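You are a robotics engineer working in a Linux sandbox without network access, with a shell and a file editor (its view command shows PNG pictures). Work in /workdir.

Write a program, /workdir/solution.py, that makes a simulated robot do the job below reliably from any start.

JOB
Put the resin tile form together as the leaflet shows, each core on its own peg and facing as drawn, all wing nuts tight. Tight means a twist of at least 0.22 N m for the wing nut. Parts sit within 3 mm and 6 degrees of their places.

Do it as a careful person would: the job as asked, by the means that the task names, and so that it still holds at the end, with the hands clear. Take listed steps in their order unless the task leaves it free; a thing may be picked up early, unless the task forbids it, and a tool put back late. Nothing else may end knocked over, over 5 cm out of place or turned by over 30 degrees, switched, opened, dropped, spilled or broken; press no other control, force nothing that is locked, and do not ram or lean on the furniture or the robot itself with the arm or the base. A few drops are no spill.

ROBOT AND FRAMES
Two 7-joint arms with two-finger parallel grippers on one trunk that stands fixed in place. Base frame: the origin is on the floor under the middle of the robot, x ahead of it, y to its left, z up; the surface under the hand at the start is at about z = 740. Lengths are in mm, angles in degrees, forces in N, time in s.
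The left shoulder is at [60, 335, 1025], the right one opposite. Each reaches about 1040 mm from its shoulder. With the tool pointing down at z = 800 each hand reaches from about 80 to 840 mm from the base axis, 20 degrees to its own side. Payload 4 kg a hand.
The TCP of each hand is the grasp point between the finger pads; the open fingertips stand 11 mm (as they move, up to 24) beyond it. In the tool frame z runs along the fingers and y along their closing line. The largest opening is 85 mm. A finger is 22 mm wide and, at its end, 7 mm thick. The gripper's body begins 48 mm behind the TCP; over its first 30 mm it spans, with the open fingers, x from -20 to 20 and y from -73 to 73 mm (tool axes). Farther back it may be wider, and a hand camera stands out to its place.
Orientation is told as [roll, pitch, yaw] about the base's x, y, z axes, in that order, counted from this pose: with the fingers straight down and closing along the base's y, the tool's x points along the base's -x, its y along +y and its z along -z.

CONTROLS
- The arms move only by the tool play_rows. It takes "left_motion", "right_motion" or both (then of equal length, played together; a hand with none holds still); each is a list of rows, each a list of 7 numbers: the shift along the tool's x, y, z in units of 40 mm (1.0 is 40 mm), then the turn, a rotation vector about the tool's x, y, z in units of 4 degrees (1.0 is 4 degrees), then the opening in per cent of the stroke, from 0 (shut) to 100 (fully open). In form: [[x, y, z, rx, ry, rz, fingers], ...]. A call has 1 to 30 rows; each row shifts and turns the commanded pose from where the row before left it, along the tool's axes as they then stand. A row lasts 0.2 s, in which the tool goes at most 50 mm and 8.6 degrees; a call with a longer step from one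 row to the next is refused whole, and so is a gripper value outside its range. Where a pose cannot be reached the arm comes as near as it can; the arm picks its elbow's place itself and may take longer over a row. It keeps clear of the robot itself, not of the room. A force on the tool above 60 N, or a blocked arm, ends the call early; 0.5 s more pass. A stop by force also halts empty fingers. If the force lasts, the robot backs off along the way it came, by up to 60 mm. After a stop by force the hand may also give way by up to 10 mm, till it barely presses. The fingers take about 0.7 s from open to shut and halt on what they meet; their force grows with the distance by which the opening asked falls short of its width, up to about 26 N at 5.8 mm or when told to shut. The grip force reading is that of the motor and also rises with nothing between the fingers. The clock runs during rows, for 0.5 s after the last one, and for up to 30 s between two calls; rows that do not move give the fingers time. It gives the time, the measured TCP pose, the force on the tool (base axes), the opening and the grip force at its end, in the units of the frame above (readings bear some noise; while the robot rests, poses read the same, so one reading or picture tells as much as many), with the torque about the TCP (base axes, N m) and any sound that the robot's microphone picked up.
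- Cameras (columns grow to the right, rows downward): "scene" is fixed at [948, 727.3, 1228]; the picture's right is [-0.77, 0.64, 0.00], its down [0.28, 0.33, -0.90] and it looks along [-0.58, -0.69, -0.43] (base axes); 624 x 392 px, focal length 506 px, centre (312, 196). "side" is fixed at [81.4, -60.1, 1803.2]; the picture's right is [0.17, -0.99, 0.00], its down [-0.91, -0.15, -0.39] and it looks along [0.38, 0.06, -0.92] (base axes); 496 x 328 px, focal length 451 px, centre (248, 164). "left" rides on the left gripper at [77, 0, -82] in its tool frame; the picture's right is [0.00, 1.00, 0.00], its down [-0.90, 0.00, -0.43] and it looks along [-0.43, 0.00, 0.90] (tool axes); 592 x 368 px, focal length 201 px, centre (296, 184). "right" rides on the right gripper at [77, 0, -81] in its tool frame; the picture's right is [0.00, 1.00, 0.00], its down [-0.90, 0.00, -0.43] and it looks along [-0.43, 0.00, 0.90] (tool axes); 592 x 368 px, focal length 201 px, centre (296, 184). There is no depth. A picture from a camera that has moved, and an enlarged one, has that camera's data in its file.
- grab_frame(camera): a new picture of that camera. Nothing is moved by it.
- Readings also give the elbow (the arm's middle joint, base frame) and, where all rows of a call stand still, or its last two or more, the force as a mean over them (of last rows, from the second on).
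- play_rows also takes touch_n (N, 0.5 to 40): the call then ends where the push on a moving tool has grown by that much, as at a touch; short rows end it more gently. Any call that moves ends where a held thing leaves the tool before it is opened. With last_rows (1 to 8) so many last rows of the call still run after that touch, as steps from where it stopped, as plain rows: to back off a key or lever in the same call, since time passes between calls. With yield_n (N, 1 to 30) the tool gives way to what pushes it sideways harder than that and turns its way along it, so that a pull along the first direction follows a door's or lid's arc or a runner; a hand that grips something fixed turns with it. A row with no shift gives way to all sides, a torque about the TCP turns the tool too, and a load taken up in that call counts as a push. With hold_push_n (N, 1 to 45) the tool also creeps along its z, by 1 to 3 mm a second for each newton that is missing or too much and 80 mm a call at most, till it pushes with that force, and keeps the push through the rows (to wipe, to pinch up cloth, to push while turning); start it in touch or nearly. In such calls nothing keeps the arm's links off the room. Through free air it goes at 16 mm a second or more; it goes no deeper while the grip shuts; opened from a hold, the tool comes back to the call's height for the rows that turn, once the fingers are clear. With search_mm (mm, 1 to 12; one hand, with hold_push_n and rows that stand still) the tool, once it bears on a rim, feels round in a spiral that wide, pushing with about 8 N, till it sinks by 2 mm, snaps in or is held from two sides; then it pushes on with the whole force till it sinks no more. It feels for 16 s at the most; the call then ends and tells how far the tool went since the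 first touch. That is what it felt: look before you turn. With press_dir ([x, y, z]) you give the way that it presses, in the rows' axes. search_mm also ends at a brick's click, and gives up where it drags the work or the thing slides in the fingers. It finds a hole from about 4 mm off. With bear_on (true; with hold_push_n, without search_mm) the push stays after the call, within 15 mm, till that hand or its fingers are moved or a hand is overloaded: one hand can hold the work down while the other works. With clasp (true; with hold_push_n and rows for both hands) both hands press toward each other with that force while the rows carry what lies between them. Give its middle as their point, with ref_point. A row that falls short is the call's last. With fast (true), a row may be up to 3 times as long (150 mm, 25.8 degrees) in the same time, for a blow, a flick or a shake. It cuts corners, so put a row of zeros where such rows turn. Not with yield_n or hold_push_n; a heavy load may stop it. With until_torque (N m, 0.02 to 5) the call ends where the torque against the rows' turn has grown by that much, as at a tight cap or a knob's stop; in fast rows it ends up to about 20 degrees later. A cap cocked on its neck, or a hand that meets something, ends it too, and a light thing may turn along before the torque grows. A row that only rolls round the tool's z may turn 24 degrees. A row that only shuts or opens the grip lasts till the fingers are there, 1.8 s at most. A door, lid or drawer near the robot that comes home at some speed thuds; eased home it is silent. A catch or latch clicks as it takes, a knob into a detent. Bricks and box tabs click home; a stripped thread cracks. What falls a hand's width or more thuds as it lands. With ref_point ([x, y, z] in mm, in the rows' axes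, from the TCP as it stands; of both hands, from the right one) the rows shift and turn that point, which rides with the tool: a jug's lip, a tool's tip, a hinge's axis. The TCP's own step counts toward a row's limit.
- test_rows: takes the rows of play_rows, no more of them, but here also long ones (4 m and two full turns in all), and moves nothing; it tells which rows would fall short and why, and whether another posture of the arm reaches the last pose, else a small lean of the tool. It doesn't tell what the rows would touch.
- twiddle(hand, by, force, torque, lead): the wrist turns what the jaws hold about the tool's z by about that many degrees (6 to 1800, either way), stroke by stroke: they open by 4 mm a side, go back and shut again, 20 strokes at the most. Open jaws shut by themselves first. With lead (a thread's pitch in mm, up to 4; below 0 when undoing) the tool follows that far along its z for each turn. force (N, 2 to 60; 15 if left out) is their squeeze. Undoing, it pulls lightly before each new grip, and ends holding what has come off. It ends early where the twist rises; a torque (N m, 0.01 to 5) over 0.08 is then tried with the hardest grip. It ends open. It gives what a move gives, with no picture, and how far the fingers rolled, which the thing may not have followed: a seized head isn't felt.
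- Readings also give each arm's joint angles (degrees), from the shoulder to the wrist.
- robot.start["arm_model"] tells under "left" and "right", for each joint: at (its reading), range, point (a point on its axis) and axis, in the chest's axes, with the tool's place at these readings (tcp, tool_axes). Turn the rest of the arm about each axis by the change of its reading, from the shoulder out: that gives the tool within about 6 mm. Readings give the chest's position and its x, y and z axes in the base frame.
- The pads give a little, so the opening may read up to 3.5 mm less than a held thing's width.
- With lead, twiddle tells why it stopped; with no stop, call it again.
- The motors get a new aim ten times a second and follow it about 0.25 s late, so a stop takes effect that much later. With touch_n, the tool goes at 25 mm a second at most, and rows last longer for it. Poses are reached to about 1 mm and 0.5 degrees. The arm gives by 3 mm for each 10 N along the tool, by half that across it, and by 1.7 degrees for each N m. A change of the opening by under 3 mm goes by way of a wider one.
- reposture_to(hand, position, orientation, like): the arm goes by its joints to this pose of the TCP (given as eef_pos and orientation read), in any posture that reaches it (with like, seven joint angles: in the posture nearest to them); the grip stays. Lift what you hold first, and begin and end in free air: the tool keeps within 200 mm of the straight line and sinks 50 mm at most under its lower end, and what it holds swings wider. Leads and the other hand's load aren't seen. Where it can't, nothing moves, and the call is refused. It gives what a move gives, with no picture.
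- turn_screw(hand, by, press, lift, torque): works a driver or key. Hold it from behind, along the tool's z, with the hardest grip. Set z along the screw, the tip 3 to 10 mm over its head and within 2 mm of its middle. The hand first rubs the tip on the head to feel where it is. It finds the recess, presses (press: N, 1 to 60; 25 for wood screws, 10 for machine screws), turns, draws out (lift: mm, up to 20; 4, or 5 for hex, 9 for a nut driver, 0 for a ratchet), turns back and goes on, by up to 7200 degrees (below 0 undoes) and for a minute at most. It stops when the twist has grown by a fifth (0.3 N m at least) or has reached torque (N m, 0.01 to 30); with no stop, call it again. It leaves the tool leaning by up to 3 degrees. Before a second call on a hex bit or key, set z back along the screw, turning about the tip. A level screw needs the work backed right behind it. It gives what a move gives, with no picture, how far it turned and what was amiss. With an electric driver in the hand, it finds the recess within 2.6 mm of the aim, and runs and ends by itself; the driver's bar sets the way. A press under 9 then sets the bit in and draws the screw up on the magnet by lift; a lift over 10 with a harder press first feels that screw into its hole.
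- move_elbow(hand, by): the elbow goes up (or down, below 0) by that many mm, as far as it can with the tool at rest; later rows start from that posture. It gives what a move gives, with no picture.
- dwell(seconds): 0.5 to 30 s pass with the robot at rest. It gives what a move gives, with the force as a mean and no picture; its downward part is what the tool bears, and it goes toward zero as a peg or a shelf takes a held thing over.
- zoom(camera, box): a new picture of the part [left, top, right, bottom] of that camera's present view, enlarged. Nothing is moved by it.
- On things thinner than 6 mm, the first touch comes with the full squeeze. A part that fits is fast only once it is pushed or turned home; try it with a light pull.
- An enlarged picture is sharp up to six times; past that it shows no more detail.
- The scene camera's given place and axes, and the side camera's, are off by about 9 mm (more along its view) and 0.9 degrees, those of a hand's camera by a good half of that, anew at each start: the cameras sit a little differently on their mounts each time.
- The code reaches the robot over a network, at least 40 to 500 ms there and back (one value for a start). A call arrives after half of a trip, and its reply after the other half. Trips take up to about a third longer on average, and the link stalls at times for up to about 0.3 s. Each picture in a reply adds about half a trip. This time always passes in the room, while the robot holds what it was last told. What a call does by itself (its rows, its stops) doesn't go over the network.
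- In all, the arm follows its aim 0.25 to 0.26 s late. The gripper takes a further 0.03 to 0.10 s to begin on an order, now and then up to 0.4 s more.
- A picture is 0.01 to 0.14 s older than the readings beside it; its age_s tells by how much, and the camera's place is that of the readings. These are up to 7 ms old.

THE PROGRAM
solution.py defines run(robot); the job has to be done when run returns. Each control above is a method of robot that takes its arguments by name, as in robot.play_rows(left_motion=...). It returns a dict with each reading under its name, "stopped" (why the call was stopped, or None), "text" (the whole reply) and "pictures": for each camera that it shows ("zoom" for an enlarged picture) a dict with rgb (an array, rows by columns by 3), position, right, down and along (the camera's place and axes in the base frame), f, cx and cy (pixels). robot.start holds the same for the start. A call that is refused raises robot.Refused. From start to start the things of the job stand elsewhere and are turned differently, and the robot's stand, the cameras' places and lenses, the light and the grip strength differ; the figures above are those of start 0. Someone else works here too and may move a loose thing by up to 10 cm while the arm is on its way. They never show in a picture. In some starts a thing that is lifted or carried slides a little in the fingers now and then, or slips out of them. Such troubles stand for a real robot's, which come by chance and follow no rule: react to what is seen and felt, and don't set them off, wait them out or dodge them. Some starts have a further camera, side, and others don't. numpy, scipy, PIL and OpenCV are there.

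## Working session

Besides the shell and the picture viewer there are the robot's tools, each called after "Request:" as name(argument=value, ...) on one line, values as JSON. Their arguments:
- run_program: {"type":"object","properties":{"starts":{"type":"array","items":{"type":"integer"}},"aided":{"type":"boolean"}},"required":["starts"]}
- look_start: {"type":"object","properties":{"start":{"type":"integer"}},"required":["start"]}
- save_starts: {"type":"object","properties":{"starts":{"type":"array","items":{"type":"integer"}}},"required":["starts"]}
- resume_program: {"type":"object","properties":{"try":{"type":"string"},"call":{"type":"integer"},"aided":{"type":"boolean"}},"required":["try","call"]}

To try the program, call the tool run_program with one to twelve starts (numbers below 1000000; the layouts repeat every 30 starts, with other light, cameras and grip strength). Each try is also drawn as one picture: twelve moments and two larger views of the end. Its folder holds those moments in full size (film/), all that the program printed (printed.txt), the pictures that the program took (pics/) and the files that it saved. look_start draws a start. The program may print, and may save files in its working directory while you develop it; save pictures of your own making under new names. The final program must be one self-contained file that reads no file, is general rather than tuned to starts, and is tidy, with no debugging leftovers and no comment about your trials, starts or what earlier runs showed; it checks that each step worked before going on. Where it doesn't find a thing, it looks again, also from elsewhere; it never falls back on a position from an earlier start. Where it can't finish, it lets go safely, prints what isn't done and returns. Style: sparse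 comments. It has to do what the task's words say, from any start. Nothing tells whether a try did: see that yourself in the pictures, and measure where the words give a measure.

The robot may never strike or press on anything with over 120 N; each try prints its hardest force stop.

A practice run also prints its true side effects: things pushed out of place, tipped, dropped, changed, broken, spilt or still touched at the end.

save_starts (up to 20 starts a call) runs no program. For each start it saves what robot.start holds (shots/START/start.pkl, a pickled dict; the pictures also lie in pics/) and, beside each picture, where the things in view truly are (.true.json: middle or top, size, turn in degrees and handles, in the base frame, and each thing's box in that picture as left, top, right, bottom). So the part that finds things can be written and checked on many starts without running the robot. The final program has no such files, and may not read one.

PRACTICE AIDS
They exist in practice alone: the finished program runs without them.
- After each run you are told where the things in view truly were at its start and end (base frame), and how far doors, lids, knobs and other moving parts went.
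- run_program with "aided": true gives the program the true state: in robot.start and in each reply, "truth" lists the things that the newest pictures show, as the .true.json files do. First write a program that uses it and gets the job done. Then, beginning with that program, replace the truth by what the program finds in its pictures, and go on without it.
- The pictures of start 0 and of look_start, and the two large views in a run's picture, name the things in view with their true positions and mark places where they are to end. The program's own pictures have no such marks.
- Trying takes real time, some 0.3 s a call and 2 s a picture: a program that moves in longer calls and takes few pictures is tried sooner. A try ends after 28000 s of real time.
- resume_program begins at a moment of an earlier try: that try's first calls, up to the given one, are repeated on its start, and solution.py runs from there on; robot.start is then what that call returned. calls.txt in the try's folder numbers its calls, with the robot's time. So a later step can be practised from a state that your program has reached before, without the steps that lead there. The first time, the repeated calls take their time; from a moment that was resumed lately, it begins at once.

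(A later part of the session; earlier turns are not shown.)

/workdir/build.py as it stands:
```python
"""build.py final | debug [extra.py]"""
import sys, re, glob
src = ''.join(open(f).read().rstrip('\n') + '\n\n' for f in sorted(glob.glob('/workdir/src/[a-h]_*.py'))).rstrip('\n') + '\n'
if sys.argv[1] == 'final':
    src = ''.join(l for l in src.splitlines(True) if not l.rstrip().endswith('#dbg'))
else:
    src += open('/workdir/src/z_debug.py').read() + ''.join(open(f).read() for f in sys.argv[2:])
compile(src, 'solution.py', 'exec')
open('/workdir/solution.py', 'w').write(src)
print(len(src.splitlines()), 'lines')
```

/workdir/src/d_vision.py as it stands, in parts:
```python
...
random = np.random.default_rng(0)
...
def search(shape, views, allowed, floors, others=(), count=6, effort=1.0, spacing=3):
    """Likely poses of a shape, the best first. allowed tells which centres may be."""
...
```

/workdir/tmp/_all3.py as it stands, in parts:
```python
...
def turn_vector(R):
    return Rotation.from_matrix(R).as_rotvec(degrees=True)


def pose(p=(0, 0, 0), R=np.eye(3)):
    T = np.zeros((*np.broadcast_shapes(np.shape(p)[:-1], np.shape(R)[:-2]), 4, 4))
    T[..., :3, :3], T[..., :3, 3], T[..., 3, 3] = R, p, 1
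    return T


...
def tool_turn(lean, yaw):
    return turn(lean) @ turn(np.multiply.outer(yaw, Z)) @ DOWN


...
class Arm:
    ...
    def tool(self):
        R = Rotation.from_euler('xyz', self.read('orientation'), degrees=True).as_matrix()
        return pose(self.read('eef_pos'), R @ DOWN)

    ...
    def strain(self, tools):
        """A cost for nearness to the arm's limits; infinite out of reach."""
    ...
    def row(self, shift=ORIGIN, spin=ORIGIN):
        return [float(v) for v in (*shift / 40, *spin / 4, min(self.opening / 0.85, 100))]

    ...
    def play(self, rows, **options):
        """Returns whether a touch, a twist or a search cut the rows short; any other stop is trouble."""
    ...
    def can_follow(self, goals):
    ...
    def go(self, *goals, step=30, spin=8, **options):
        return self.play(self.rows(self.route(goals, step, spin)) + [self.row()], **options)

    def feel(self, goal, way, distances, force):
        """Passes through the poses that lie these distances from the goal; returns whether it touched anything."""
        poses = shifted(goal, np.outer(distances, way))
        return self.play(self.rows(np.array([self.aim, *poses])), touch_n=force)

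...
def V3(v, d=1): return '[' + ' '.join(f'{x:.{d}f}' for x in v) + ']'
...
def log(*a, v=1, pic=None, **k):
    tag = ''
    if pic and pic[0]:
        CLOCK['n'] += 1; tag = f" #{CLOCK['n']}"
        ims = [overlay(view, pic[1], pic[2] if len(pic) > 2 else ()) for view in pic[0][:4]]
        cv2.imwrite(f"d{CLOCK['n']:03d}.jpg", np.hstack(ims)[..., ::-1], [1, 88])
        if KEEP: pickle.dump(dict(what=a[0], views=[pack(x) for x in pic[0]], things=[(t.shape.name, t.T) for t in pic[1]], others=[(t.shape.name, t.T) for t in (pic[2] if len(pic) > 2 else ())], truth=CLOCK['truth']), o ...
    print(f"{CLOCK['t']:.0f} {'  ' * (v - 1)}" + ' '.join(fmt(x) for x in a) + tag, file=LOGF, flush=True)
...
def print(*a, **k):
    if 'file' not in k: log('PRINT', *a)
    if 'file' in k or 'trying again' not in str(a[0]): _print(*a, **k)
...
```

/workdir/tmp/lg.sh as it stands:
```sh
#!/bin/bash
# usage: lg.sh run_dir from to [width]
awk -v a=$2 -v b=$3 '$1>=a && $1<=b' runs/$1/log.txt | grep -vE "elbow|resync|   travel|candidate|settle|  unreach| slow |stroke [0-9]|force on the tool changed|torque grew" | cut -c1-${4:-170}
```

```bash
cd /workdir; tmp/lg.sh 014_start5 150 1140 150 | grep -vE "last look|  locate|found |lowered" | head -120
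```

```text
172 located clamp bar [681.6 379.7 755.8]^[-25.9 0.2]-161.1 0.85 moved (0.22 1.66) true[-0.6 -0.7 0.2]y111t26 #4
172 plan left 4.14 grasp [0.0 0.0 22.7]v[-0 -0]0 22 tool [681.7 389.6 776.2]v[-26 0]-161 [0.0 0.0 0.0]^[0.0 0.0]0.0
190 gripped 22.00 22 [-0.4 0.6 -1.9]^[0.1 -0.1]0.2 F[0.7 0.3 0.2]T[0.00 0.05 0.01]
199   stop call 115 stopped in row 27 (left hand): the held thing left the tool; the commanded pose is now the measured one
199 TROUBLE stopped in row 27 (left hand): the held thing left the tool; the commanded pose is now the measured one
199 ===== right clamp bar 1
208 located clamp bar [508.6 -146.4 765.9]^[-3.0 -90.0]88.1 0.76 moved (14.12 90.01) true[-0.6 -0.6 0.1]y-180t90 #6
217 located clamp bar [508.4 -146.4 765.1]^[-2.9 -90.1]88.2 0.88 moved (0.81 0.11) true[-0.4 -0.6 0.9]y-180t90 #7
217 plan right 7.52 grasp [-4.4 -24.8 0.0]^[-88.6 15.6]170.0 10 tool [508.2 -150.7 789.9]v[10 -0]88 [0.0 0.0 0.0]^[0.0 0.0]0.0
241 gripped 9.80 10 [-2.4 2.7 -1.0]^[0.2 0.4]-0.2 F[0.2 0.3 1.3]T[0.01 -0.05 0.00]
253 in hand 9.80 0.84 [-0.3 -0.0 -1.0][0.0 -0.8 0.0] | slid 0.85 [0.2 -0.1 -2.3][-0.0 0.2 -0.0] true[-1.2 -0.2 -1.7]y-177t40 #9
253 put down [-120.0 -100.0 10.2]v[-25 31]-60 [527.1 -160.3 796.2]v[31 -39]129 12.37
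284 ===== right clamp bar 2
296 located clamp bar [554.4 -147.4 765.9]^[45.7 -77.5]120.5 0.71 moved (12.19 90.00) true[-0.4 -0.6 0.1]y29t90 #10
307 located clamp bar [554.3 -147.3 765.9]^[45.7 -77.5]120.5 0.73 moved (0.16 0.02) true[-0.3 -0.7 0.1]y29t90 #11
307 plan right 7.38 grasp [-4.4 -24.8 0.0]^[-88.6 15.6]170.0 10 tool [556.5 -151.1 790.7]v[9 5]121 [0.0 0.0 0.0]^[0.0 0.0]0.0
324 gripped 10.10 10 [-2.5 -1.8 0.2]^[0.0 0.1]0.1 F[-0.9 0.7 -0.3]T[-0.03 0.02 0.01]
335 in hand 10.10 0.85 [-0.7 0.0 -0.8][0.0 -0.4 -0.1] | slid 0.86 [-0.5 0.1 -1.4][0.0 0.2 -0.2] true[-1.6 -0.4 -1.1]y-177t42 #13
335 put down [-120.0 -100.0 10.5]v[-25 31]-60 [527.9 -160.2 796.0]v[32 -39]129 12.44
353 ===== right clamp bar 3
361 travel right [471.5 -99.8 913.1]v[19 7]75 0
365 located clamp bar [549.1 -148.1 765.9]^[-49.6 75.1]123.4 0.70 moved (9.67 90.05) true[-0.1 0.1 0.1]y32t90 #14
370 travel right [482.8 -102.3 916.5]v[19 7]75 0
370 travel right [451.8 -124.8 890.4]v[0 -0]105 0
370 travel right [506.9 -157.4 896.0]v[19 7]60 0
370 travel right [436.2 -134.9 931.6]v[0 -0]105 0
383 located clamp bar [549.2 -148.2 765.9]^[-49.6 75.1]123.5 0.73 moved (0.08 0.03) true[-0.2 0.2 0.1]y32t90 #15
383 plan right 7.38 grasp [-4.4 24.8 -0.0]^[88.6 15.6]-170.0 10 tool [551.6 -151.8 790.7]v[8 6]123 [0.0 0.0 0.0]^[0.0 0.0]0.0
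395 travel right [555.4 -157.6 830.1]v[8 6]123 0
395 TROUBLE the right hand finds no way
395 ===== right clamp bar 4
400 travel right [482.9 -102.4 916.5]v[19 7]75 0
400 travel right [451.9 -124.9 890.4]v[0 -0]105 0
400 travel right [507.0 -157.5 895.9]v[19 7]60 0
400 travel right [436.3 -134.9 931.6]v[0 -0]105 0
400 travel right [539.0 -84.6 926.7]v[19 7]60 0
400 travel right [465.4 -124.3 940.6]v[13 21]60 0
415 located clamp bar [549.2 -148.0 765.9]^[-49.5 75.1]123.4 0.79 moved (0.13 0.06) true[-0.2 0.0 0.1]y32t90 #16
415 plan right 7.38 grasp [-4.4 24.8 -0.0]^[88.6 15.6]10.0 10 tool [551.6 -151.7 790.7]v[8 6]-57 [0.0 0.0 0.0]^[0.0 0.0]0.0
435 gripped 9.60 10 [3.2 1.6 1.3]^[0.2 -0.2]0.0 F[-0.4 -0.7 -0.2]T[0.01 0.01 0.00]
446 in hand 9.60 0.89 [-0.2 -0.5 -0.6][-0.1 -0.5 0.0] | slid 0.91 [-0.2 -0.5 -0.3][-0.1 -1.2 -0.0] true[-0.2 0.9 -0.7]y-177t41 #18
446 put down [-60.0 -260.0 10.9]^[13.5 37.7]60.0 [588.1 -300.6 796.1]v[-17 -47]-110 14.01
462 ===== right clamp bar 5
472 located clamp bar [619.7 -322.1 760.0]^[0.0 -0.0]60.5 0.91 moved (21.63 0.64) true[-0.7 0.1 0.0]y-30t0 #19
482 located clamp bar [619.7 -322.0 760.0]^[0.0 -0.0]60.5 0.88 moved (0.07 0.01) true[-0.7 0.0 0.0]y-30t0 #20
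482 RIGHTED clamp bar
482 ===== wing nut [-36.00 -117.00 53.00] 0
490 located wing nut [468.9 -375.3 747.3]^[9.2 -89.7]-83.6 0.74 moved (0.92 2.31) true[103.1 121.3 16.7]y-73t0 #21
490 plan right 9.31 None grasp [0.0 19.9 8.5]^[100.0 0.0]-90.0 33.60 tool [460.3 -376.0 767.1]v[1 -10]-174
503 gripped 33.90 33.60 [1.9 -0.5 1.1]^[0.0 0.1]0.2 F[0.3 -0.4 0.3]T[0.01 0.02 -0.03]
505   stop call 321 stopped in row 5 (right hand): the held thing left the tool; the commanded pose is now the measured one
505 PRINT wing nut: stopped in row 5 (right hand): the held thing left the tool; the commanded pose is now the measured one; trying again
505 ===== wing nut [-36.00 -117.00 53.00] 1
512 located wing nut [462.3 -375.6 746.1]v[-3 59]93 0.77 moved (16.22 3.00) true[109.7 121.6 17.9]y-73t0 #23
519 located wing nut [462.3 -375.6 746.1]v[-3 59]93 0.73 moved (0.05 0.01) true[109.7 121.6 17.9]y-73t0 #24
519 plan right 25.62 None grasp [0.0 19.3 -6.2]^[60.0 -0.0]-90.0 33.60 tool [457.6 -375.8 765.8]v[0 -1]-177
531 gripped 34.00 33.60 [2.9 2.0 1.1]^[0.1 -0.0]-0.1 F[-0.5 -0.1 0.4]T[0.01 0.00 0.01]
538 in hand 34.00 0.84 [-0.7 -0.2 -0.6][0.0 -0.6 -0.1] | slid 0.88 [-0.8 -0.2 -0.7][0.0 -2.0 -0.1] true[43.9 123.7 92.4]y-73t0 #26
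538 put down [-140.0 -80.0 -8.5]v[0 59]90 [522.1 -129.9 779.4]v[-0 -2]180 22.48
549 ===== wing nut [-36.00 -117.00 53.00] 2
554 located wing nut [524.5 -129.8 761.1]v[-1 59]91 0.75 moved (1.10 0.56) true[47.5 -124.2 2.9]y-73t0 #27
554 plan left 13.06 None grasp [0.0 23.4 5.0]v[-70 -0]90 33.60 tool [508.2 -129.9 778.6]v[1 -51]1
572 touched at True [2.5 -0.9 -1.8]^[-0.2 0.0]-0.2 F[-0.6 -0.1 0.6]T[-0.01 0.01 0.00]
575 gripped 0.30 33.60 [3.0 -1.2 -3.7]^[-0.1 0.0]-0.1 F[-0.4 -0.2 -0.1]T[0.00 -0.01 0.00]
578 PRINT wing nut: the fingers did not close on it; trying again
578 ===== wing nut [-36.00 -117.00 53.00] 3
584 located wing nut [532.0 -130.0 762.0]^[-0.1 -89.7]-90.7 0.76 moved (7.58 31.27) true[40.0 -124.0 2.0]y-73t0 #29
593 located wing nut [531.9 -130.0 761.4]^[0.4 -91.0]-89.2 0.74 moved (0.60 1.75) true[40.1 -124.0 2.6]y-73t0 #30
593 plan left 8.64 None grasp [0.0 22.1 8.8]v[-70 -0]90 33.60 tool [522.7 -129.9 783.3]v[-0 -21]0
607 gripped 33.80 33.60 [-1.9 0.9 -1.3]^[-0.2 0.0]-0.4 F[0.2 -0.2 0.1]T[-0.01 0.02 -0.01]
612   stop call 385 stopped in row 6 (left hand): the held thing left the tool; the commanded pose is now the measured one
612 SOUND thud
612 PRINT wing nut: stopped in row 6 (left hand): the held thing left the tool; the commanded pose is now the measured one; trying again
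612 ===== wing nut [-36.00 -117.00 53.00] 4
619 NOT located wing nut 14 0.00 #32
627 located wing nut [585.3 -198.5 761.7]^[48.4 55.3]52.1 0.63 moved (90.41 139.59) true[-13.3 -55.5 2.3]y-73t0 #33
636 located wing nut [585.0 -198.3 761.7]^[60.4 68.9]48.7 0.77 moved (0.36 18.42) true[-13.0 -55.7 2.3]y-73t0 #34
644 located wing nut [585.4 -198.4 762.8]^[59.5 67.6]48.2 0.77 moved (1.21 1.65) true[-13.4 -55.6 1.2]y-73t0 #35
644 drag [585.4 -198.4 794.6]v[0 0]165 [-56.38 20.52 0.00] 0.00
664 dragged [535.7 -179.9 778.8]v[-0 -0]165 F[3.9 -2.3 5.0]T[-0.02 -0.04 -0.03]
666 ===== wing nut [-36.00 -117.00 53.00] 5
672 NOT located wing nut 14 0.15 #36
681 located wing nut [571.7 -190.3 764.1]^[0.0 0.0]72.9 0.47 moved (44.47 92.68) true[0.3 -63.7 -0.1]y-73t0 #37
693 located wing nut [571.6 -190.3 764.1]^[0.0 -0.0]72.9 0.79 moved (0.09 0.06) true[0.4 -63.7 -0.1]y-73t0 #38
701 located wing nut [571.6 -190.3 764.1]^[0.0 -0.0]72.8 0.81 moved (0.06 0.09) true[0.4 -63.7 -0.1]y-73t0 #39
701 plan right 2.23 8 grasp [0.0 0.0 18.8]v[-0 -0]-90 33.60 tool [571.6 -190.3 782.9]v[0 -0]-17
714 gripped 33.80 33.60 [-1.9 0.3 1.1]^[0.1 0.5]0.1 F[0.3 0.2 0.8]T[0.01 -0.02 0.02]
720 in hand 33.80 0.79 [-0.0 0.0 -0.2][-0.1 0.1 0.1] | slid 0.79 [0.2 0.0 -0.5][-0.1 0.3 0.1] true[-89.8 -54.8 92.8]y-73t0 #41
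720 goal 0 0.00 [626.7 -168.2 840.3]v[0 0]-90
729 thread [-0.5 3.6 13.1]^[-0.1 0.3]-89.9 F[1.3 -0.1 3.6]T[-0.01 -0.04 -0.01] None
739   stop call 456 stopped in row 3 (right hand): it sank and bears again, or is held from two sides; the commanded pose is now the measured one
739 searched [-4.2 2.1 2.8]^[-0.1 0.4]-90.2 F[-0.2 0.0 0.5]T[0.10 -0.02 0.03] stopped in row 3 (right hand): it sank and bears again, or is held from 
742 thread [-0.4 1.0 2.8]^[0.1 -0.8]179.6 F[4.2 0.7 2.8]T[-0.05 -0.20 0.03] None
745 confirm 0.78 [-0.7 1.7 2.8]^[0.1 -0.8]178.2 true[-53.9 -89.4 -61.6]y-73t0 #42
745 ===== wing nut [-36.00 -117.00 53.00] 6
752 located wing nut [625.8 -166.3 828.9]^[-0.4 -0.0]178.8 0.82 moved (3.76 1.12) true[-53.8 -87.7 -64.9]y-73t0 #43
1065 located wing nut [626.8 -165.8 823.1]^[-0.4 0.0]-1.0 0.78 moved (0.57 26.95) true[-53.8 -88.2 -59.1]y-73t0 #44
1074 located wing nut [626.7 -165.9 822.7]^[-0.3 -0.0]-1.2 0.78 moved (0.37 0.22) true[-53.7 -88.1 -58.7]y-73t0 #45
1074 nut True [0.0 0.4 -0.1]^[-0.3 -0.0]-1.3
1074 ===== wing nut [36.00 -117.00 53.00] 0
1083 located wing nut [815.2 -410.6 752.0]^[-23.8 31.4]-150.4 0.81 moved (0.93 1.74) true[-0.2 -0.4 0.0]y28t40 #46
1083 drag [806.6 -402.1 795.0]v[-21 -21]135 [51.96 30.00 0.00] 4.48
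1093 ===== wing nut [36.00 -117.00 53.00] 1
1100 located wing nut [815.4 -410.6 751.9]^[-23.6 30.7]-149.7 0.82 moved (0.22 0.91) true[-0.4 -0.4 0.1]y28t39 #47
1100 drag [806.8 -402.1 794.8]v[-21 -21]135 [51.96 30.00 0.00] 4.49
1110 ===== wing nut [36.00 -117.00 53.00] 2
1116 located wing nut [815.9 -413.8 751.9]^[-9.9 32.1]-145.1 0.76 moved (3.19 15.43) true[-0.9 -0.2 -0.9]y38t34 #48
1116 plan right 11.60 None grasp [0.0 -14.0 22.3]v[60 -0]-90 33.60 tool [818.5 -400.0 774.2]v[-48 -18]146
1128 gripped 33.50 33.60 [3.5 0.4 0.9]^[-0.3 -0.1]0.4 F[0.2 0.4 0.2]T[0.05 0.00 0.00]
1132   stop call 677 stopped in row 3 (right hand): the held thing left the tool; the commanded pose is now the measured one
1132 PRINT wing nut: stopped in row 3 (right hand): the held thing left the tool; the commanded pose is now the measured one; trying again
1132 ===== wing nut [36.00 -117.00 53.00] 3
1140 located wing nut [819.4 -434.9 747.3]^[0.8 90.9]-91.0 0.74 moved (27.84 100.32) true[-0.4 -0.1 -0.3]y89t90 #50
```

```bash
cd /workdir; awk '$1>=482 && $1<=612' runs/014_start5/log.txt | grep -E "resync|travel|gripped|last look|touched|lowered" | cut -c1-130; grep -h gripped runs/014_start*/log.txt | python -c "
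import sys,re,numpy as np
a=np.array([[float(x) for x in re.search(r'\[([^\]]*)\]',l).group(1).split()] for l in sys.stdin]); print(len(a),a.mean(0),a.std(0),np.abs(a).max(0))"; grep -h gripped runs/013_start*/log.txt | python -c "
import sys,re,numpy as np
a=np.array([[float(x) for x in re.search(r'\[([^\]]*)\]',l).group(1).split()] for l in sys.stdin]); print(len(a),a.mean(0),a.std(0),np.abs(a).max(0))"; grep -h gripped runs/012_start*/log.txt | python -c "
import sys,re,numpy as np
a=np.array([[float(x) for x in re.search(r'\[([^\]]*)\]',l).group(1).split()] for l in sys.stdin]); print(len(a),a.mean(0),a.std(0),np.abs(a).max(0))"; sed -n '/def play/,/def can_follow/p' src_013/c_arm.py; sed -n '/def go/,/def feel/p' src_013/c_arm.py; head -c 1500 runs/014_start5/calls.txt
```

```text
482   travel right [435.4 -465.0 886.0]v[0 -0]-180 5
487   resync right [1.2 -1.4 -1.4]^[-0.0 0.3]0.3
487   travel right [353.1 -304.8 886.0]v[0 -0]-165 5
490   resync right [0.3 -0.2 4.1]^[-0.0 0.2]0.3
490   travel right [453.3 -376.4 806.5]v[1 -10]-174 5
497   resync right [-2.1 1.5 -3.6]^[-0.0 0.1]0.5
497 last look 0.84 (0.12 0.26) true[103.2 121.2 16.7]y-73t0 #22
502   resync right [1.9 -0.4 1.3]^[0.0 0.1]0.2
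503 gripped 33.90 33.60 [1.9 -0.5 1.1]^[0.0 0.1]0.2 F[0.3 -0.4 0.3]T[0.01 0.02 -0.03]
506   travel right [348.1 -441.4 900.4]v[0 -0]165 5
509   travel right [417.7 -292.6 880.3]v[21 13]-165 5
512   resync right [1.3 -0.0 1.5]^[-0.2 -0.0]0.2
512   travel right [406.5 -468.9 877.2]v[-18 17]-180 5
516   resync right [-2.9 1.0 -3.9]^[-0.1 0.0]0.1
516   travel right [340.0 -309.0 884.4]v[0 -0]-165 5
519   resync right [1.4 -2.4 2.2]^[-0.1 0.2]0.1
519   travel right [456.9 -375.9 805.8]v[0 -1]-177 5
526   resync right [-2.8 2.0 -0.9]^[0.1 -0.0]-0.2
526 last look 0.89 (0.15 0.07) true[109.8 121.5 17.9]y-73t0 #25
530   resync right [2.8 1.9 1.2]^[0.1 -0.0]-0.1
531 gripped 34.00 33.60 [2.9 2.0 1.1]^[0.1 -0.0]-0.1 F[-0.5 -0.1 0.4]T[0.01 0.00 0.01]
533   travel right [521.6 -129.8 873.1]v[0 -1]-180 5
538   resync right [0.6 1.2 -1.2]^[0.2 0.2]-0.3
538   travel right [522.1 -129.9 801.4]v[-0 -2]180 5
541   resync right [-0.4 -1.4 2.2]^[0.1 0.1]-0.0
546 lowered True lag [-0.0 -0.6 -0.1]^[-0.1 -0.1]0.0 at [0.3 0.1 -0.3]^[-0.4 0.0]-0.0 F[-0.7 0.1 0.7]T[0.04 0.04 0.03]
549   resync right [-1.5 1.0 0.2]^[0.1 -0.1]-0.0
549   travel right [452.3 -216.1 882.3]v[-6 14]-180 5
551   resync right [-0.9 2.0 -2.2]^[0.3 -0.3]0.2
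551   travel right [420.6 -35.2 897.8]v[0 -0]-180 5
554   resync right [1.2 -0.5 5.4]^[-0.1 -0.2]-0.0
554   travel right [380.0 -480.0 1030.0]v[0 -0]-90 5
563   resync right [0.9 5.8 -1.4]^[0.4 0.1]0.1
563   travel left [477.1 -130.3 803.8]v[1 -51]1 5
568   resync left [-2.9 1.3 4.0]^[-0.2 -0.1]-0.0
568 last look 0.80 (0.15 0.08) true[47.5 -124.4 2.9]y-73t0 #28
572 touched at True [2.5 -0.9 -1.8]^[-0.2 0.0]-0.2 F[-0.6 -0.1 0.6]T[-0.01 0.01 0.00]
575 gripped 0.30 33.60 [3.0 -1.2 -3.7]^[-0.1 0.0]-0.1 F[-0.4 -0.2 -0.1]T[0.00 -0.01 0.00]
578   travel left [598.2 -208.4 880.2]v[-14 -14]15 5
581   resync left [-0.6 -1.3 0.5]^[-0.0 0.1]-0.1
581   travel left [624.1 -34.6 898.4]v[0 -0]0 5
584   resync left [3.3 -0.2 1.2]^[0.0 0.1]-0.3
584   travel left [472.1 -203.0 880.4]v[-14 14]165 5
590   resync left [0.9 -2.0 -1.5]^[0.1 0.2]-0.1
590   travel left [419.1 -58.6 899.2]v[0 -0]-165 5
593   resync left [0.2 -2.7 -0.2]^[0.1 -0.2]-0.1
593   travel left [508.4 -129.6 820.7]v[-0 -21]0 5
602   resync left [-0.1 -4.0 1.5]^[-0.1 0.0]-0.1
602 last look 0.71 (0.15 0.26) true[40.0 -124.0 2.6]y-73t0 #31
606   resync left [-2.2 0.9 -1.4]^[-0.2 0.0]-0.4
607 gripped 33.80 33.60 [-1.9 0.9 -1.3]^[-0.2 0.0]-0.4 F[0.2 -0.2 0.1]T[-0.01 0.02 -0.01]
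609   resync left [2.2 0.1 -0.7]^[-0.2 0.0]-0.4
609   travel left [508.3 -129.8 880.2]v[0 -34]-180 5
64 [ 0.2953125  0.196875  -0.190625 ] [1.4455135  1.3339285  2.01274989] [3.5 4.  8.6]
121 [-0.28677686 -0.18264463  0.28842975] [1.89309062 1.59584573 2.14349641] [7.2 6.6 7.3]
    def play(self, rows, **options):
        """Returns whether a touch, a twist or a search cut the rows short; any other stop is trouble."""
        for first in range(0, len(rows), 30):
            batch = rows[first:first + 30]
            self.reading = self.robot.play_rows(**{f'{self.name}_motion': batch}, **options)
            for row in np.array(batch):
                self.aim = self.aim @ pose(40 * row[:3], turn(4 * row[3:6]))
            stopped = self.reading['stopped']
            if stopped or 'hold_push_n' in options or 'commanded pose is now' in self.reading['text']:
                self.aim = self.tool
            if stopped and ('left the tool' in stopped or not {'touch_n', 'until_torque', 'hold_push_n'} & set(options)):
                raise Trouble(stopped)
            if stopped:
                return True
        return False

    def can_follow(self, goals):
    def go(self, *goals, step=30, spin=8, **options):
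        return self.play(self.rows(self.route(goals, step, spin)) + [self.row()], **options)

    def feel(self, goal, way, distances, force):
1 0.3 s test_rows
2 3.3 s play_rows
3 3.5 s test_rows
4 5.9 s play_rows
5 6.1 s zoom
6 8.1 s test_rows
7 12.8 s play_rows
8 12.9 s zoom
9 15.5 s zoom
10 16.1 s test_rows
11 20.8 s play_rows
12 20.9 s zoom
13 21.6 s test_rows
14 23.7 s play_rows
15 23.8 s zoom
16 24.5 s test_rows
17 28.9 s play_rows
18 29.0 s zoom
19 29.7 s test_rows
20 32.7 s play_rows
21 32.9 s zoom
22 33.6 s test_rows
23 35.8 s play_rows
24 35.9 s zoom
25 36.4 s test_rows
26 40.2 s play_rows
27 40.4 s test_rows
28 43.9 s play_rows
29 44.0 s zoom
30 44.5 s test_rows
31 46.8 s play_rows
32 46.9 s zoom
33 47.6 s test_rows
34 51.9 s play_rows
35 52.0 s zoom
36 52.7 s test_rows
37 56.0 s play_rows
38 56.2 s zoom
39 56.9 s test_rows
40 59.5 s play_rows
41 59.6 s zoom
42 62.2 s test_rows
43 66.5 s play_rows
44 66.7 s test_rows
45 69.0 s play_rows
46 69.1 s zoom
47 69.6 s test_rows
48 72.8 s play_rows
49 72.9 s zoom
50 73.3 s test_rows
51 75.7 s play_rows
52 75.8 s zoom
53 76.3 s test_rows
54 78.8 s play_rows
55 79.0 s zoom
56 79.5 s test_rows
57 82.5 s play_rows
58 82.7 s zoom
59 83.2 s test_rows
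60 86.6 s play_rows
61 86.8 s zoom
62 87.3 s test_rows
63 90.0 s play_rows
64 90.2 s zoom
65 90.7 s test_rows
66 94.0 s play_rows
67 94.1 s zoom
68 94.7 s test_rows
69 98.0 s play_rows
70 98.1 s test_rows
71 101.4 s play_rows
72 101.6 s zoom
73 102.1 s test_rows
74 105.3 s play_rows
75 105.5 s zoom
76 106.0 s test_rows
77 108.3 s play_rows
78 108.4 s zoom
79 109.0 s test_rows
80 111.4 s play_rows
81 111.6 s zoom
82 112.2 grep: runs/012_start*/log.txt: No such file or directory
<string>:3: RuntimeWarning: Mean of empty slice.
numpy/_core/_methods.py:144: RuntimeWarning: invalid value encountered in scalar divide
  ret = ret.dtype.type(ret / rcount)
numpy/_core/_methods.py:222: RuntimeWarning: Degrees of freedom <= 0 for slice
  ret = _var(a, axis=axis, dtype=dtype, out=out, ddof=ddof,
numpy/_core/_methods.py:180: RuntimeWarning: invalid value encountered in divide
  arrmean = um.true_divide(arrmean, div, out=arrmean,
numpy/_core/_methods.py:214: RuntimeWarning: invalid value encountered in scalar divide
  ret = ret.dtype.type(ret / rcount)
Traceback (most recent call last):
  File "<string>", line 3, in <module>
    a=np.array([[float(x) for x in re.search(r'\[([^\]]*)\]',l).group(1).split()] for l in sys.stdin]); print(len(a),a.mean(0),a.std(0),np.abs(a).max(0))
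                                                                                                                                        ~~~~~~~~~~~~~^^^
ValueError: zero-size array to reduction operation maximum which has no identity
```

```bash
cd /workdir; cat > tmp/x_move.py <<'E'

def MAIN(robot):
    arms = [Arm(robot, 'left'), Arm(robot, 'right')]
    Arm.follow = lambda s, c: None
    rng = np.random.default_rng(1)
    def err(a): 
        return V3(a.tool[:3, 3] - a.aim[:3, 3]) + V3(turn_vector(a.tool[:3, :3] @ a.aim[:3, :3].T), 2)
    for a, o in (arms, arms[::-1]):
        a.go(a.aim); log('first', err(a))
        o.go(o.home)
        for k in range(14):
            while True:
                g = pose([rng.uniform(400, 620), a.side * rng.uniform(0, 400), rng.uniform(960, 1000)], tool_turn(np.append(rng.normal(size=2) * 12, 0), rng.uniform(0, 360)))
                if a.strain(g) < 1 and a.can_follow([g]): break
            fast = k % 2 == 0
            a.go(g, **(dict(step=60, spin=14, fast=True) if fast else {})); e = [err(a)]
            a.play([a.row()]); e.append(err(a))
            a.play([a.row()] * 5); e.append(err(a))
            t = g @ pose(40 * Z)
            a.feel(t, -t[:3, 2], [*range(36, 6, -4), 6, 4.5, 3, 1.5, 0, 0], 4); e.append(err(a))
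            a.play([a.row()] * 3); e.append(err(a))
            log(a.name, 'fast' if fast else 'slow', *e, 'commanded' in a.reading['text'])
E
python build.py debug tmp/x_move.py
```

```text
1996 lines
```

Request:
run_program(starts=[5,22])

```text
start 5: the program ran to its end; ended at 306 s after 172 calls; force stops 0; side effects: none; picture: runs/015_start5/film.png
truly, at the start (base frame, mm): floor liner middle [642.0, 265.0, 766.0], turned 0.0 degrees; grooved wall middle [642.0, 145.0, 772.0], turned 0.0 degrees; clamp bar middle [517.0, 48.0, 760.0], turned -24.0 degrees; grooved wall middle [642.0, 197.0, 772.0], turned 0.0 degrees; clamp bar middle [681.0, 379.0, 756.0], turned 111.0 degrees; divider middle [737.0, -255.0, 768.0], turned -90.0 degrees; divider middle [737.0, -297.0, 768.0], turned -90.0 degrees; divider middle [737.0, -339.0, 768.0], turned -90.0 degrees; divider middle [737.0, -381.0, 768.0], turned -90.0 degrees; divider middle [737.0, -423.0, 768.0], turned -90.0 degrees; red triangle core middle [768.0, -213.0, 775.0], turned 57.0 degrees; green round core middle [506.0, -38.0, 775.0], turned 75.0 degrees; yellow diamond core middle [499.0, -509.0, 760.0], turned -82.0 degrees; blue cross core middle [800.0, -136.0, 775.0], turned -21.0 degrees; wing nut middle [813.0, -411.0, 752.0], turned 27.0 degrees; wing nut middle [572.0, -254.0, 764.0], turned -73.0 degrees
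truly, at the end (base frame, mm): floor liner middle [642.0, 265.0, 766.0], turned 0.0 degrees; grooved wall middle [642.0, 145.0, 772.0], turned 0.0 degrees; clamp bar middle [517.0, 48.0, 760.0], turned -24.0 degrees; grooved wall middle [642.0, 197.0, 772.0], turned 0.0 degrees; clamp bar middle [681.0, 379.0, 756.0], turned 111.0 degrees; divider middle [737.0, -255.0, 768.0], turned -90.0 degrees; divider middle [737.0, -297.0, 768.0], turned -90.0 degrees; divider middle [737.0, -339.0, 768.0], turned -90.0 degrees; divider middle [737.0, -381.0, 768.0], turned -90.0 degrees; divider middle [737.0, -423.0, 768.0], turned -90.0 degrees; red triangle core middle [768.0, -213.0, 775.0], turned 57.0 degrees; green round core middle [506.0, -38.0, 775.0], turned 75.0 degrees; yellow diamond core middle [499.0, -509.0, 760.0], turned -82.0 degrees; blue cross core middle [800.0, -136.0, 775.0], turned -21.0 degrees; wing nut middle [813.0, -411.0, 752.0], turned 27.0 degrees; wing nut middle [572.0, -254.0, 764.0], turned -73.0 degrees

start 22: the program ran to its end; ended at 316 s after 172 calls; force stops 0; side effects: none; picture: runs/015_start22/film.png
truly, at the start (base frame, mm): floor liner middle [542.0, 265.0, 766.0], turned 0.0 degrees; grooved wall middle [542.0, 145.0, 772.0], turned 0.0 degrees; clamp bar middle [508.0, 410.0, 753.0], turned -43.0 degrees; grooved wall middle [542.0, 197.0, 772.0], turned 0.0 degrees; clamp bar middle [651.0, 389.0, 753.0], turned -109.0 degrees; divider middle [637.0, -255.0, 768.0], turned -90.0 degrees; divider middle [637.0, -297.0, 768.0], turned -90.0 degrees; divider middle [637.0, -339.0, 768.0], turned -90.0 degrees; divider middle [637.0, -381.0, 768.0], turned -90.0 degrees; divider middle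 [637.0, -423.0, 768.0], turned -90.0 degrees; red triangle core middle [384.0, -427.0, 775.0], turned 98.0 degrees; green round core middle [439.0, -81.0, 775.0], turned 45.0 degrees; yellow diamond core middle [443.0, -497.0, 760.0], turned 20.0 degrees; blue cross core middle [491.0, -307.0, 775.0], turned 110.0 degrees; wing nut middle [354.0, -58.0, 746.0], turned -95.0 degrees; wing nut middle [487.0, -229.0, 764.0], turned -84.0 degrees
truly, at the end (base frame, mm): floor liner middle [542.0, 265.0, 766.0], turned 0.0 degrees; grooved wall middle [542.0, 145.0, 772.0], turned 0.0 degrees; clamp bar middle [508.0, 410.0, 753.0], turned -43.0 degrees; grooved wall middle [542.0, 197.0, 772.0], turned 0.0 degrees; clamp bar middle [651.0, 389.0, 753.0], turned -109.0 degrees; divider middle [637.0, -255.0, 768.0], turned -90.0 degrees; divider middle [637.0, -297.0, 768.0], turned -90.0 degrees; divider middle [637.0, -339.0, 768.0], turned -90.0 degrees; divider middle [637.0, -381.0, 768.0], turned -90.0 degrees; divider middle [637.0, -423.0, 768.0], turned -90.0 degrees; red triangle core middle [384.0, -427.0, 775.0], turned 98.0 degrees; green round core middle [439.0, -81.0, 775.0], turned 45.0 degrees; yellow diamond core middle [443.0, -497.0, 760.0], turned 20.0 degrees; blue cross core middle [491.0, -307.0, 775.0], turned 110.0 degrees; wing nut middle [354.0, -58.0, 746.0], turned -95.0 degrees; wing nut middle [487.0, -229.0, 764.0], turned -84.0 degrees
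```

```bash
cd /workdir; sed -E 's/\]\[[^]]*\]/]/2g' runs/015_start5/log.txt | cut -c1-150; echo; sed -E 's/\]\[[^]]*\]/]/2g' runs/015_start22/log.txt | cut -c1-150 | head -16
```

```text
1 first [0.1 0.0 0.0][0.00 0.00 0.00]
15 left fast [-0.4 -0.5 0.1][-0.10 0.01 -0.00] [-0.3 -0.2 -0.2] [-0.3 -0.2 -0.1] [0.4 0.2 0.3] [0.5 0.2 0.4] False
25 left slow [-0.5 -1.8 0.2][0.01 -0.09 -0.02] [-0.5 -1.9 0.3] [-0.5 -1.9 0.2] [0.3 -0.6 -0.6] [0.4 -0.6 -0.3] False
34 left fast [4.2 -0.6 2.0][-0.08 -0.06 -0.04] [4.2 -1.0 2.3] [4.2 -1.0 2.3] [-0.0 -1.3 0.6] [0.1 -1.3 0.8] False
47 left slow [-1.4 -0.7 -0.4][-0.05 -0.19 -0.16] [-1.4 -0.7 -0.3] [-1.4 -0.7 -0.3] [0.1 0.5 -0.8] [0.1 0.5 -0.7] False
60 left fast [-0.8 0.1 -1.4][-0.05 0.13 -0.11] [-0.8 0.1 -1.2] [-0.8 0.1 -1.3] [0.2 -0.1 -0.9] [0.2 -0.1 -0.8] False
70 left slow [1.6 -0.8 1.0][0.11 0.08 -0.19] [1.8 -1.2 0.9] [1.8 -1.2 0.9] [1.4 -0.0 -1.9] [1.5 -0.0 -1.7] False
80 left fast [-0.3 1.0 -2.1][0.05 0.01 -0.55] [-0.1 1.4 -1.9] [-0.1 1.4 -1.9] [-1.6 0.6 -0.0] [-1.5 0.5 0.2] False
90 left slow [0.2 0.4 -1.1][0.09 0.11 -0.15] [0.1 0.4 -1.2] [0.1 0.4 -1.2] [-0.6 -0.1 -1.1] [-0.6 -0.2 -0.8] False
100 left fast [0.7 -0.0 0.5][-0.38 0.13 -0.05] [0.7 -0.1 1.4] [0.7 -0.1 1.3] [0.3 0.8 -1.1] [0.3 0.8 -0.9] False
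112 left slow [-0.3 -0.1 -1.2][-0.12 -0.18 -0.40] [-0.4 -0.0 -1.1] [-0.4 -0.0 -1.1] [0.7 -1.0 -2.3] [0.8 -1.0 -2.0] False
121 left fast [-1.9 1.4 -0.2][-0.11 -0.19 -0.30] [-2.1 1.7 -0.4] [-2.1 1.7 -0.4] [-1.8 -1.0 0.1] [-1.8 -1.0 -0.8] False
131 left slow [-2.5 0.7 -0.2][-0.21 -0.03 -0.52] [-2.4 0.8 -0.7] [-2.4 0.8 -0.6] [-0.3 -0.5 -0.2] [-0.3 -0.5 -0.1] False
140 left fast [1.6 -0.3 -2.5][-0.02 -0.12 -0.07] [1.7 -0.3 -2.6] [1.7 -0.3 -2.5] [0.1 0.1 -1.2] [0.2 0.2 -1.0] False
151 left slow [0.8 -1.7 -0.0][-0.09 0.12 -0.25] [0.7 -1.6 0.4] [0.7 -1.6 0.3] [-0.7 -0.2 -1.6] [-0.6 -0.2 -1.3] False
152 first [0.8 0.7 1.2][0.20 0.00 -0.00]
165 right fast [2.8 -0.5 -1.7][-0.12 0.07 -0.01] [2.8 -0.7 -1.3] [2.8 -0.7 -1.4] [-0.2 0.6 -0.0] [-0.2 0.6 0.1] False
176 right slow [-0.6 -0.4 0.8][0.05 -0.18 0.22] [-0.7 -0.3 0.5] [-0.7 -0.3 0.6] [0.1 -1.0 0.5] [0.1 -0.9 0.5] False
186 right fast [-0.0 -2.1 -0.3][0.11 -0.23 0.09] [0.5 -1.9 -0.2] [0.5 -1.9 -0.2] [-0.3 -0.0 0.3] [-0.2 -0.0 0.4] False
196 right slow [0.3 0.2 -0.3][0.00 0.11 0.12] [0.5 -0.1 -0.1] [0.4 -0.1 -0.2] [0.2 1.0 0.2] [0.2 1.0 0.4] False
207 right fast [0.1 0.8 0.6][0.16 0.08 0.12] [0.0 1.2 0.9] [0.0 1.2 0.8] [-0.2 0.3 0.7] [-0.2 0.3 0.9] False
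221 right slow [-0.1 0.5 0.3][-0.20 -0.29 -0.05] [-0.1 0.4 0.3] [-0.1 0.4 0.3] [-0.6 0.2 -0.4] [-0.6 0.3 -0.1] False
231 right fast [-2.2 0.2 1.0][0.19 -0.20 0.06] [-2.0 0.5 0.7] [-2.0 0.5 0.7] [-0.7 0.6 0.8] [-0.7 0.7 0.9] False
242 right slow [0.3 -1.1 -1.3][0.14 -0.15 0.03] [0.3 -1.3 -1.1] [0.3 -1.3 -1.1] [-0.2 -0.2 0.7] [-0.1 -0.2 0.8] False
254 right fast [-0.6 1.0 1.1][-0.06 -0.13 -0.16] [-0.7 1.0 0.8] [-0.7 1.0 0.9] [-1.0 0.3 0.2] [-1.0 0.3 0.2] False
263 right slow [-0.7 0.0 -0.8][0.15 -0.27 0.05] [-0.9 0.9 -0.6] [-0.9 0.8 -0.6] [-0.3 -0.1 0.2] [-0.3 -0.0 0.4] False
274 right fast [1.8 0.1 -1.2][0.22 -0.23 -0.25] [1.8 0.1 -1.0] [1.8 0.1 -1.1] [-0.1 0.1 0.2] [-0.1 0.2 0.2] False
286 right slow [-1.6 1.1 0.7][0.30 -0.09 0.00] [-1.7 0.8 0.6] [-1.7 0.9 0.5] [0.2 -0.0 -0.4] [0.3 0.1 -0.2] False
296 right fast [-2.0 -0.9 -0.7][0.14 -0.17 0.00] [-2.0 -0.8 -0.9] [-2.0 -0.8 -0.9] [-0.4 0.6 0.5] [-0.3 0.7 0.5] False
306 right slow [-0.2 1.5 0.8][0.22 -0.22 0.12] [0.0 1.1 0.4] [0.0 1.1 0.4] [-0.5 0.6 0.5] [-0.5 0.6 0.5] False
306 END real 302.16 calls 172 cpu 1.78 {'play_rows': 291, 'test_rows': 11, 'zoom': 0}

1 first [0.0 0.0 -0.1][0.00 0.00 0.00]
16 left fast [1.0 -1.4 -2.1][-0.15 0.15 -0.10] [1.0 -1.7 -1.9] [1.0 -1.7 -2.0] [0.0 -0.2 0.0] [0.0 -0.2 0.1] False
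26 left slow [-0.2 -0.3 -1.2][0.11 -0.07 -0.22] [0.0 -0.2 -1.0] [0.0 -0.2 -1.1] [-0.6 0.5 -0.1] [-0.6 0.4 0.1] False
35 left fast [2.2 0.1 0.8][-0.08 -0.06 -0.14] [2.6 0.3 0.6] [2.6 0.3 0.6] [0.3 -0.5 1.1] [0.3 -0.5 1.1] False
48 left slow [-1.1 0.9 -0.8][0.16 -0.12 -0.22] [-1.0 1.1 -0.9] [-0.9 1.1 -0.9] [0.1 -0.2 -1.5] [0.0 -0.2 -1.3] False
61 left fast [-0.7 -1.0 -1.8][0.26 -0.06 -0.20] [-0.7 -0.7 -1.5] [-0.7 -0.7 -1.6] [-0.1 -1.1 -0.3] [-0.1 -1.1 -0.3] False
71 left slow [-1.7 0.0 -1.4][-0.27 0.26 0.01] [-1.7 -0.2 -1.4] [-1.7 -0.2 -1.4] [0.1 -1.0 -0.7] [0.1 -1.0 -0.5] False
81 left fast [-0.3 1.2 1.7][0.05 0.01 -0.35] [-0.5 1.4 1.8] [-0.5 1.4 1.8] [-0.9 0.5 -0.5] [-0.8 0.5 -0.4] False
92 left slow [-0.3 0.2 -2.2][-0.20 0.06 -0.05] [-0.2 0.2 -2.3] [-0.3 0.2 -2.3] [-0.9 -0.2 -1.6] [-0.9 -0.2 -1.4] False
102 left fast [-0.5 -0.7 -2.8][-0.10 0.00 -0.05] [-0.1 -0.7 -2.5] [-0.1 -0.7 -2.5] [-0.5 0.2 -0.5] [-0.5 0.3 -0.3] False
114 left slow [0.2 -1.2 0.2][0.02 -0.01 -0.27] [0.1 -1.2 -0.2] [0.1 -1.2 -0.1] [1.2 -0.9 -1.5] [1.2 -0.9 -1.3] False
125 left fast [2.2 3.0 -2.7][0.12 0.02 -0.11] [2.6 1.8 -2.6] [2.6 1.9 -2.7] [-0.7 -0.7 -0.6] [-0.7 -0.7 -0.4] False
135 left slow [0.5 -0.4 -1.7][-0.21 -0.03 -0.12] [0.1 -0.5 -1.2] [0.1 -0.5 -1.2] [-0.5 -0.6 -1.5] [-0.5 -0.6 -1.1] False
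144 left fast [-2.5 0.7 -1.9][-0.07 0.02 -0.27] [-2.5 0.6 -1.8] [-2.5 0.6 -1.9] [-0.4 1.3 -0.8] [-0.3 1.3 -0.6] False
156 left slow [-2.0 -1.2 0.5][-0.07 -0.10 -0.09] [-2.0 -1.2 0.4] [-2.0 -1.2 0.4] [-0.5 -0.0 -0.5] [-0.4 -0.0 -0.3] False
157 first [0.7 1.7 1.7][0.00 0.00 0.20]
```

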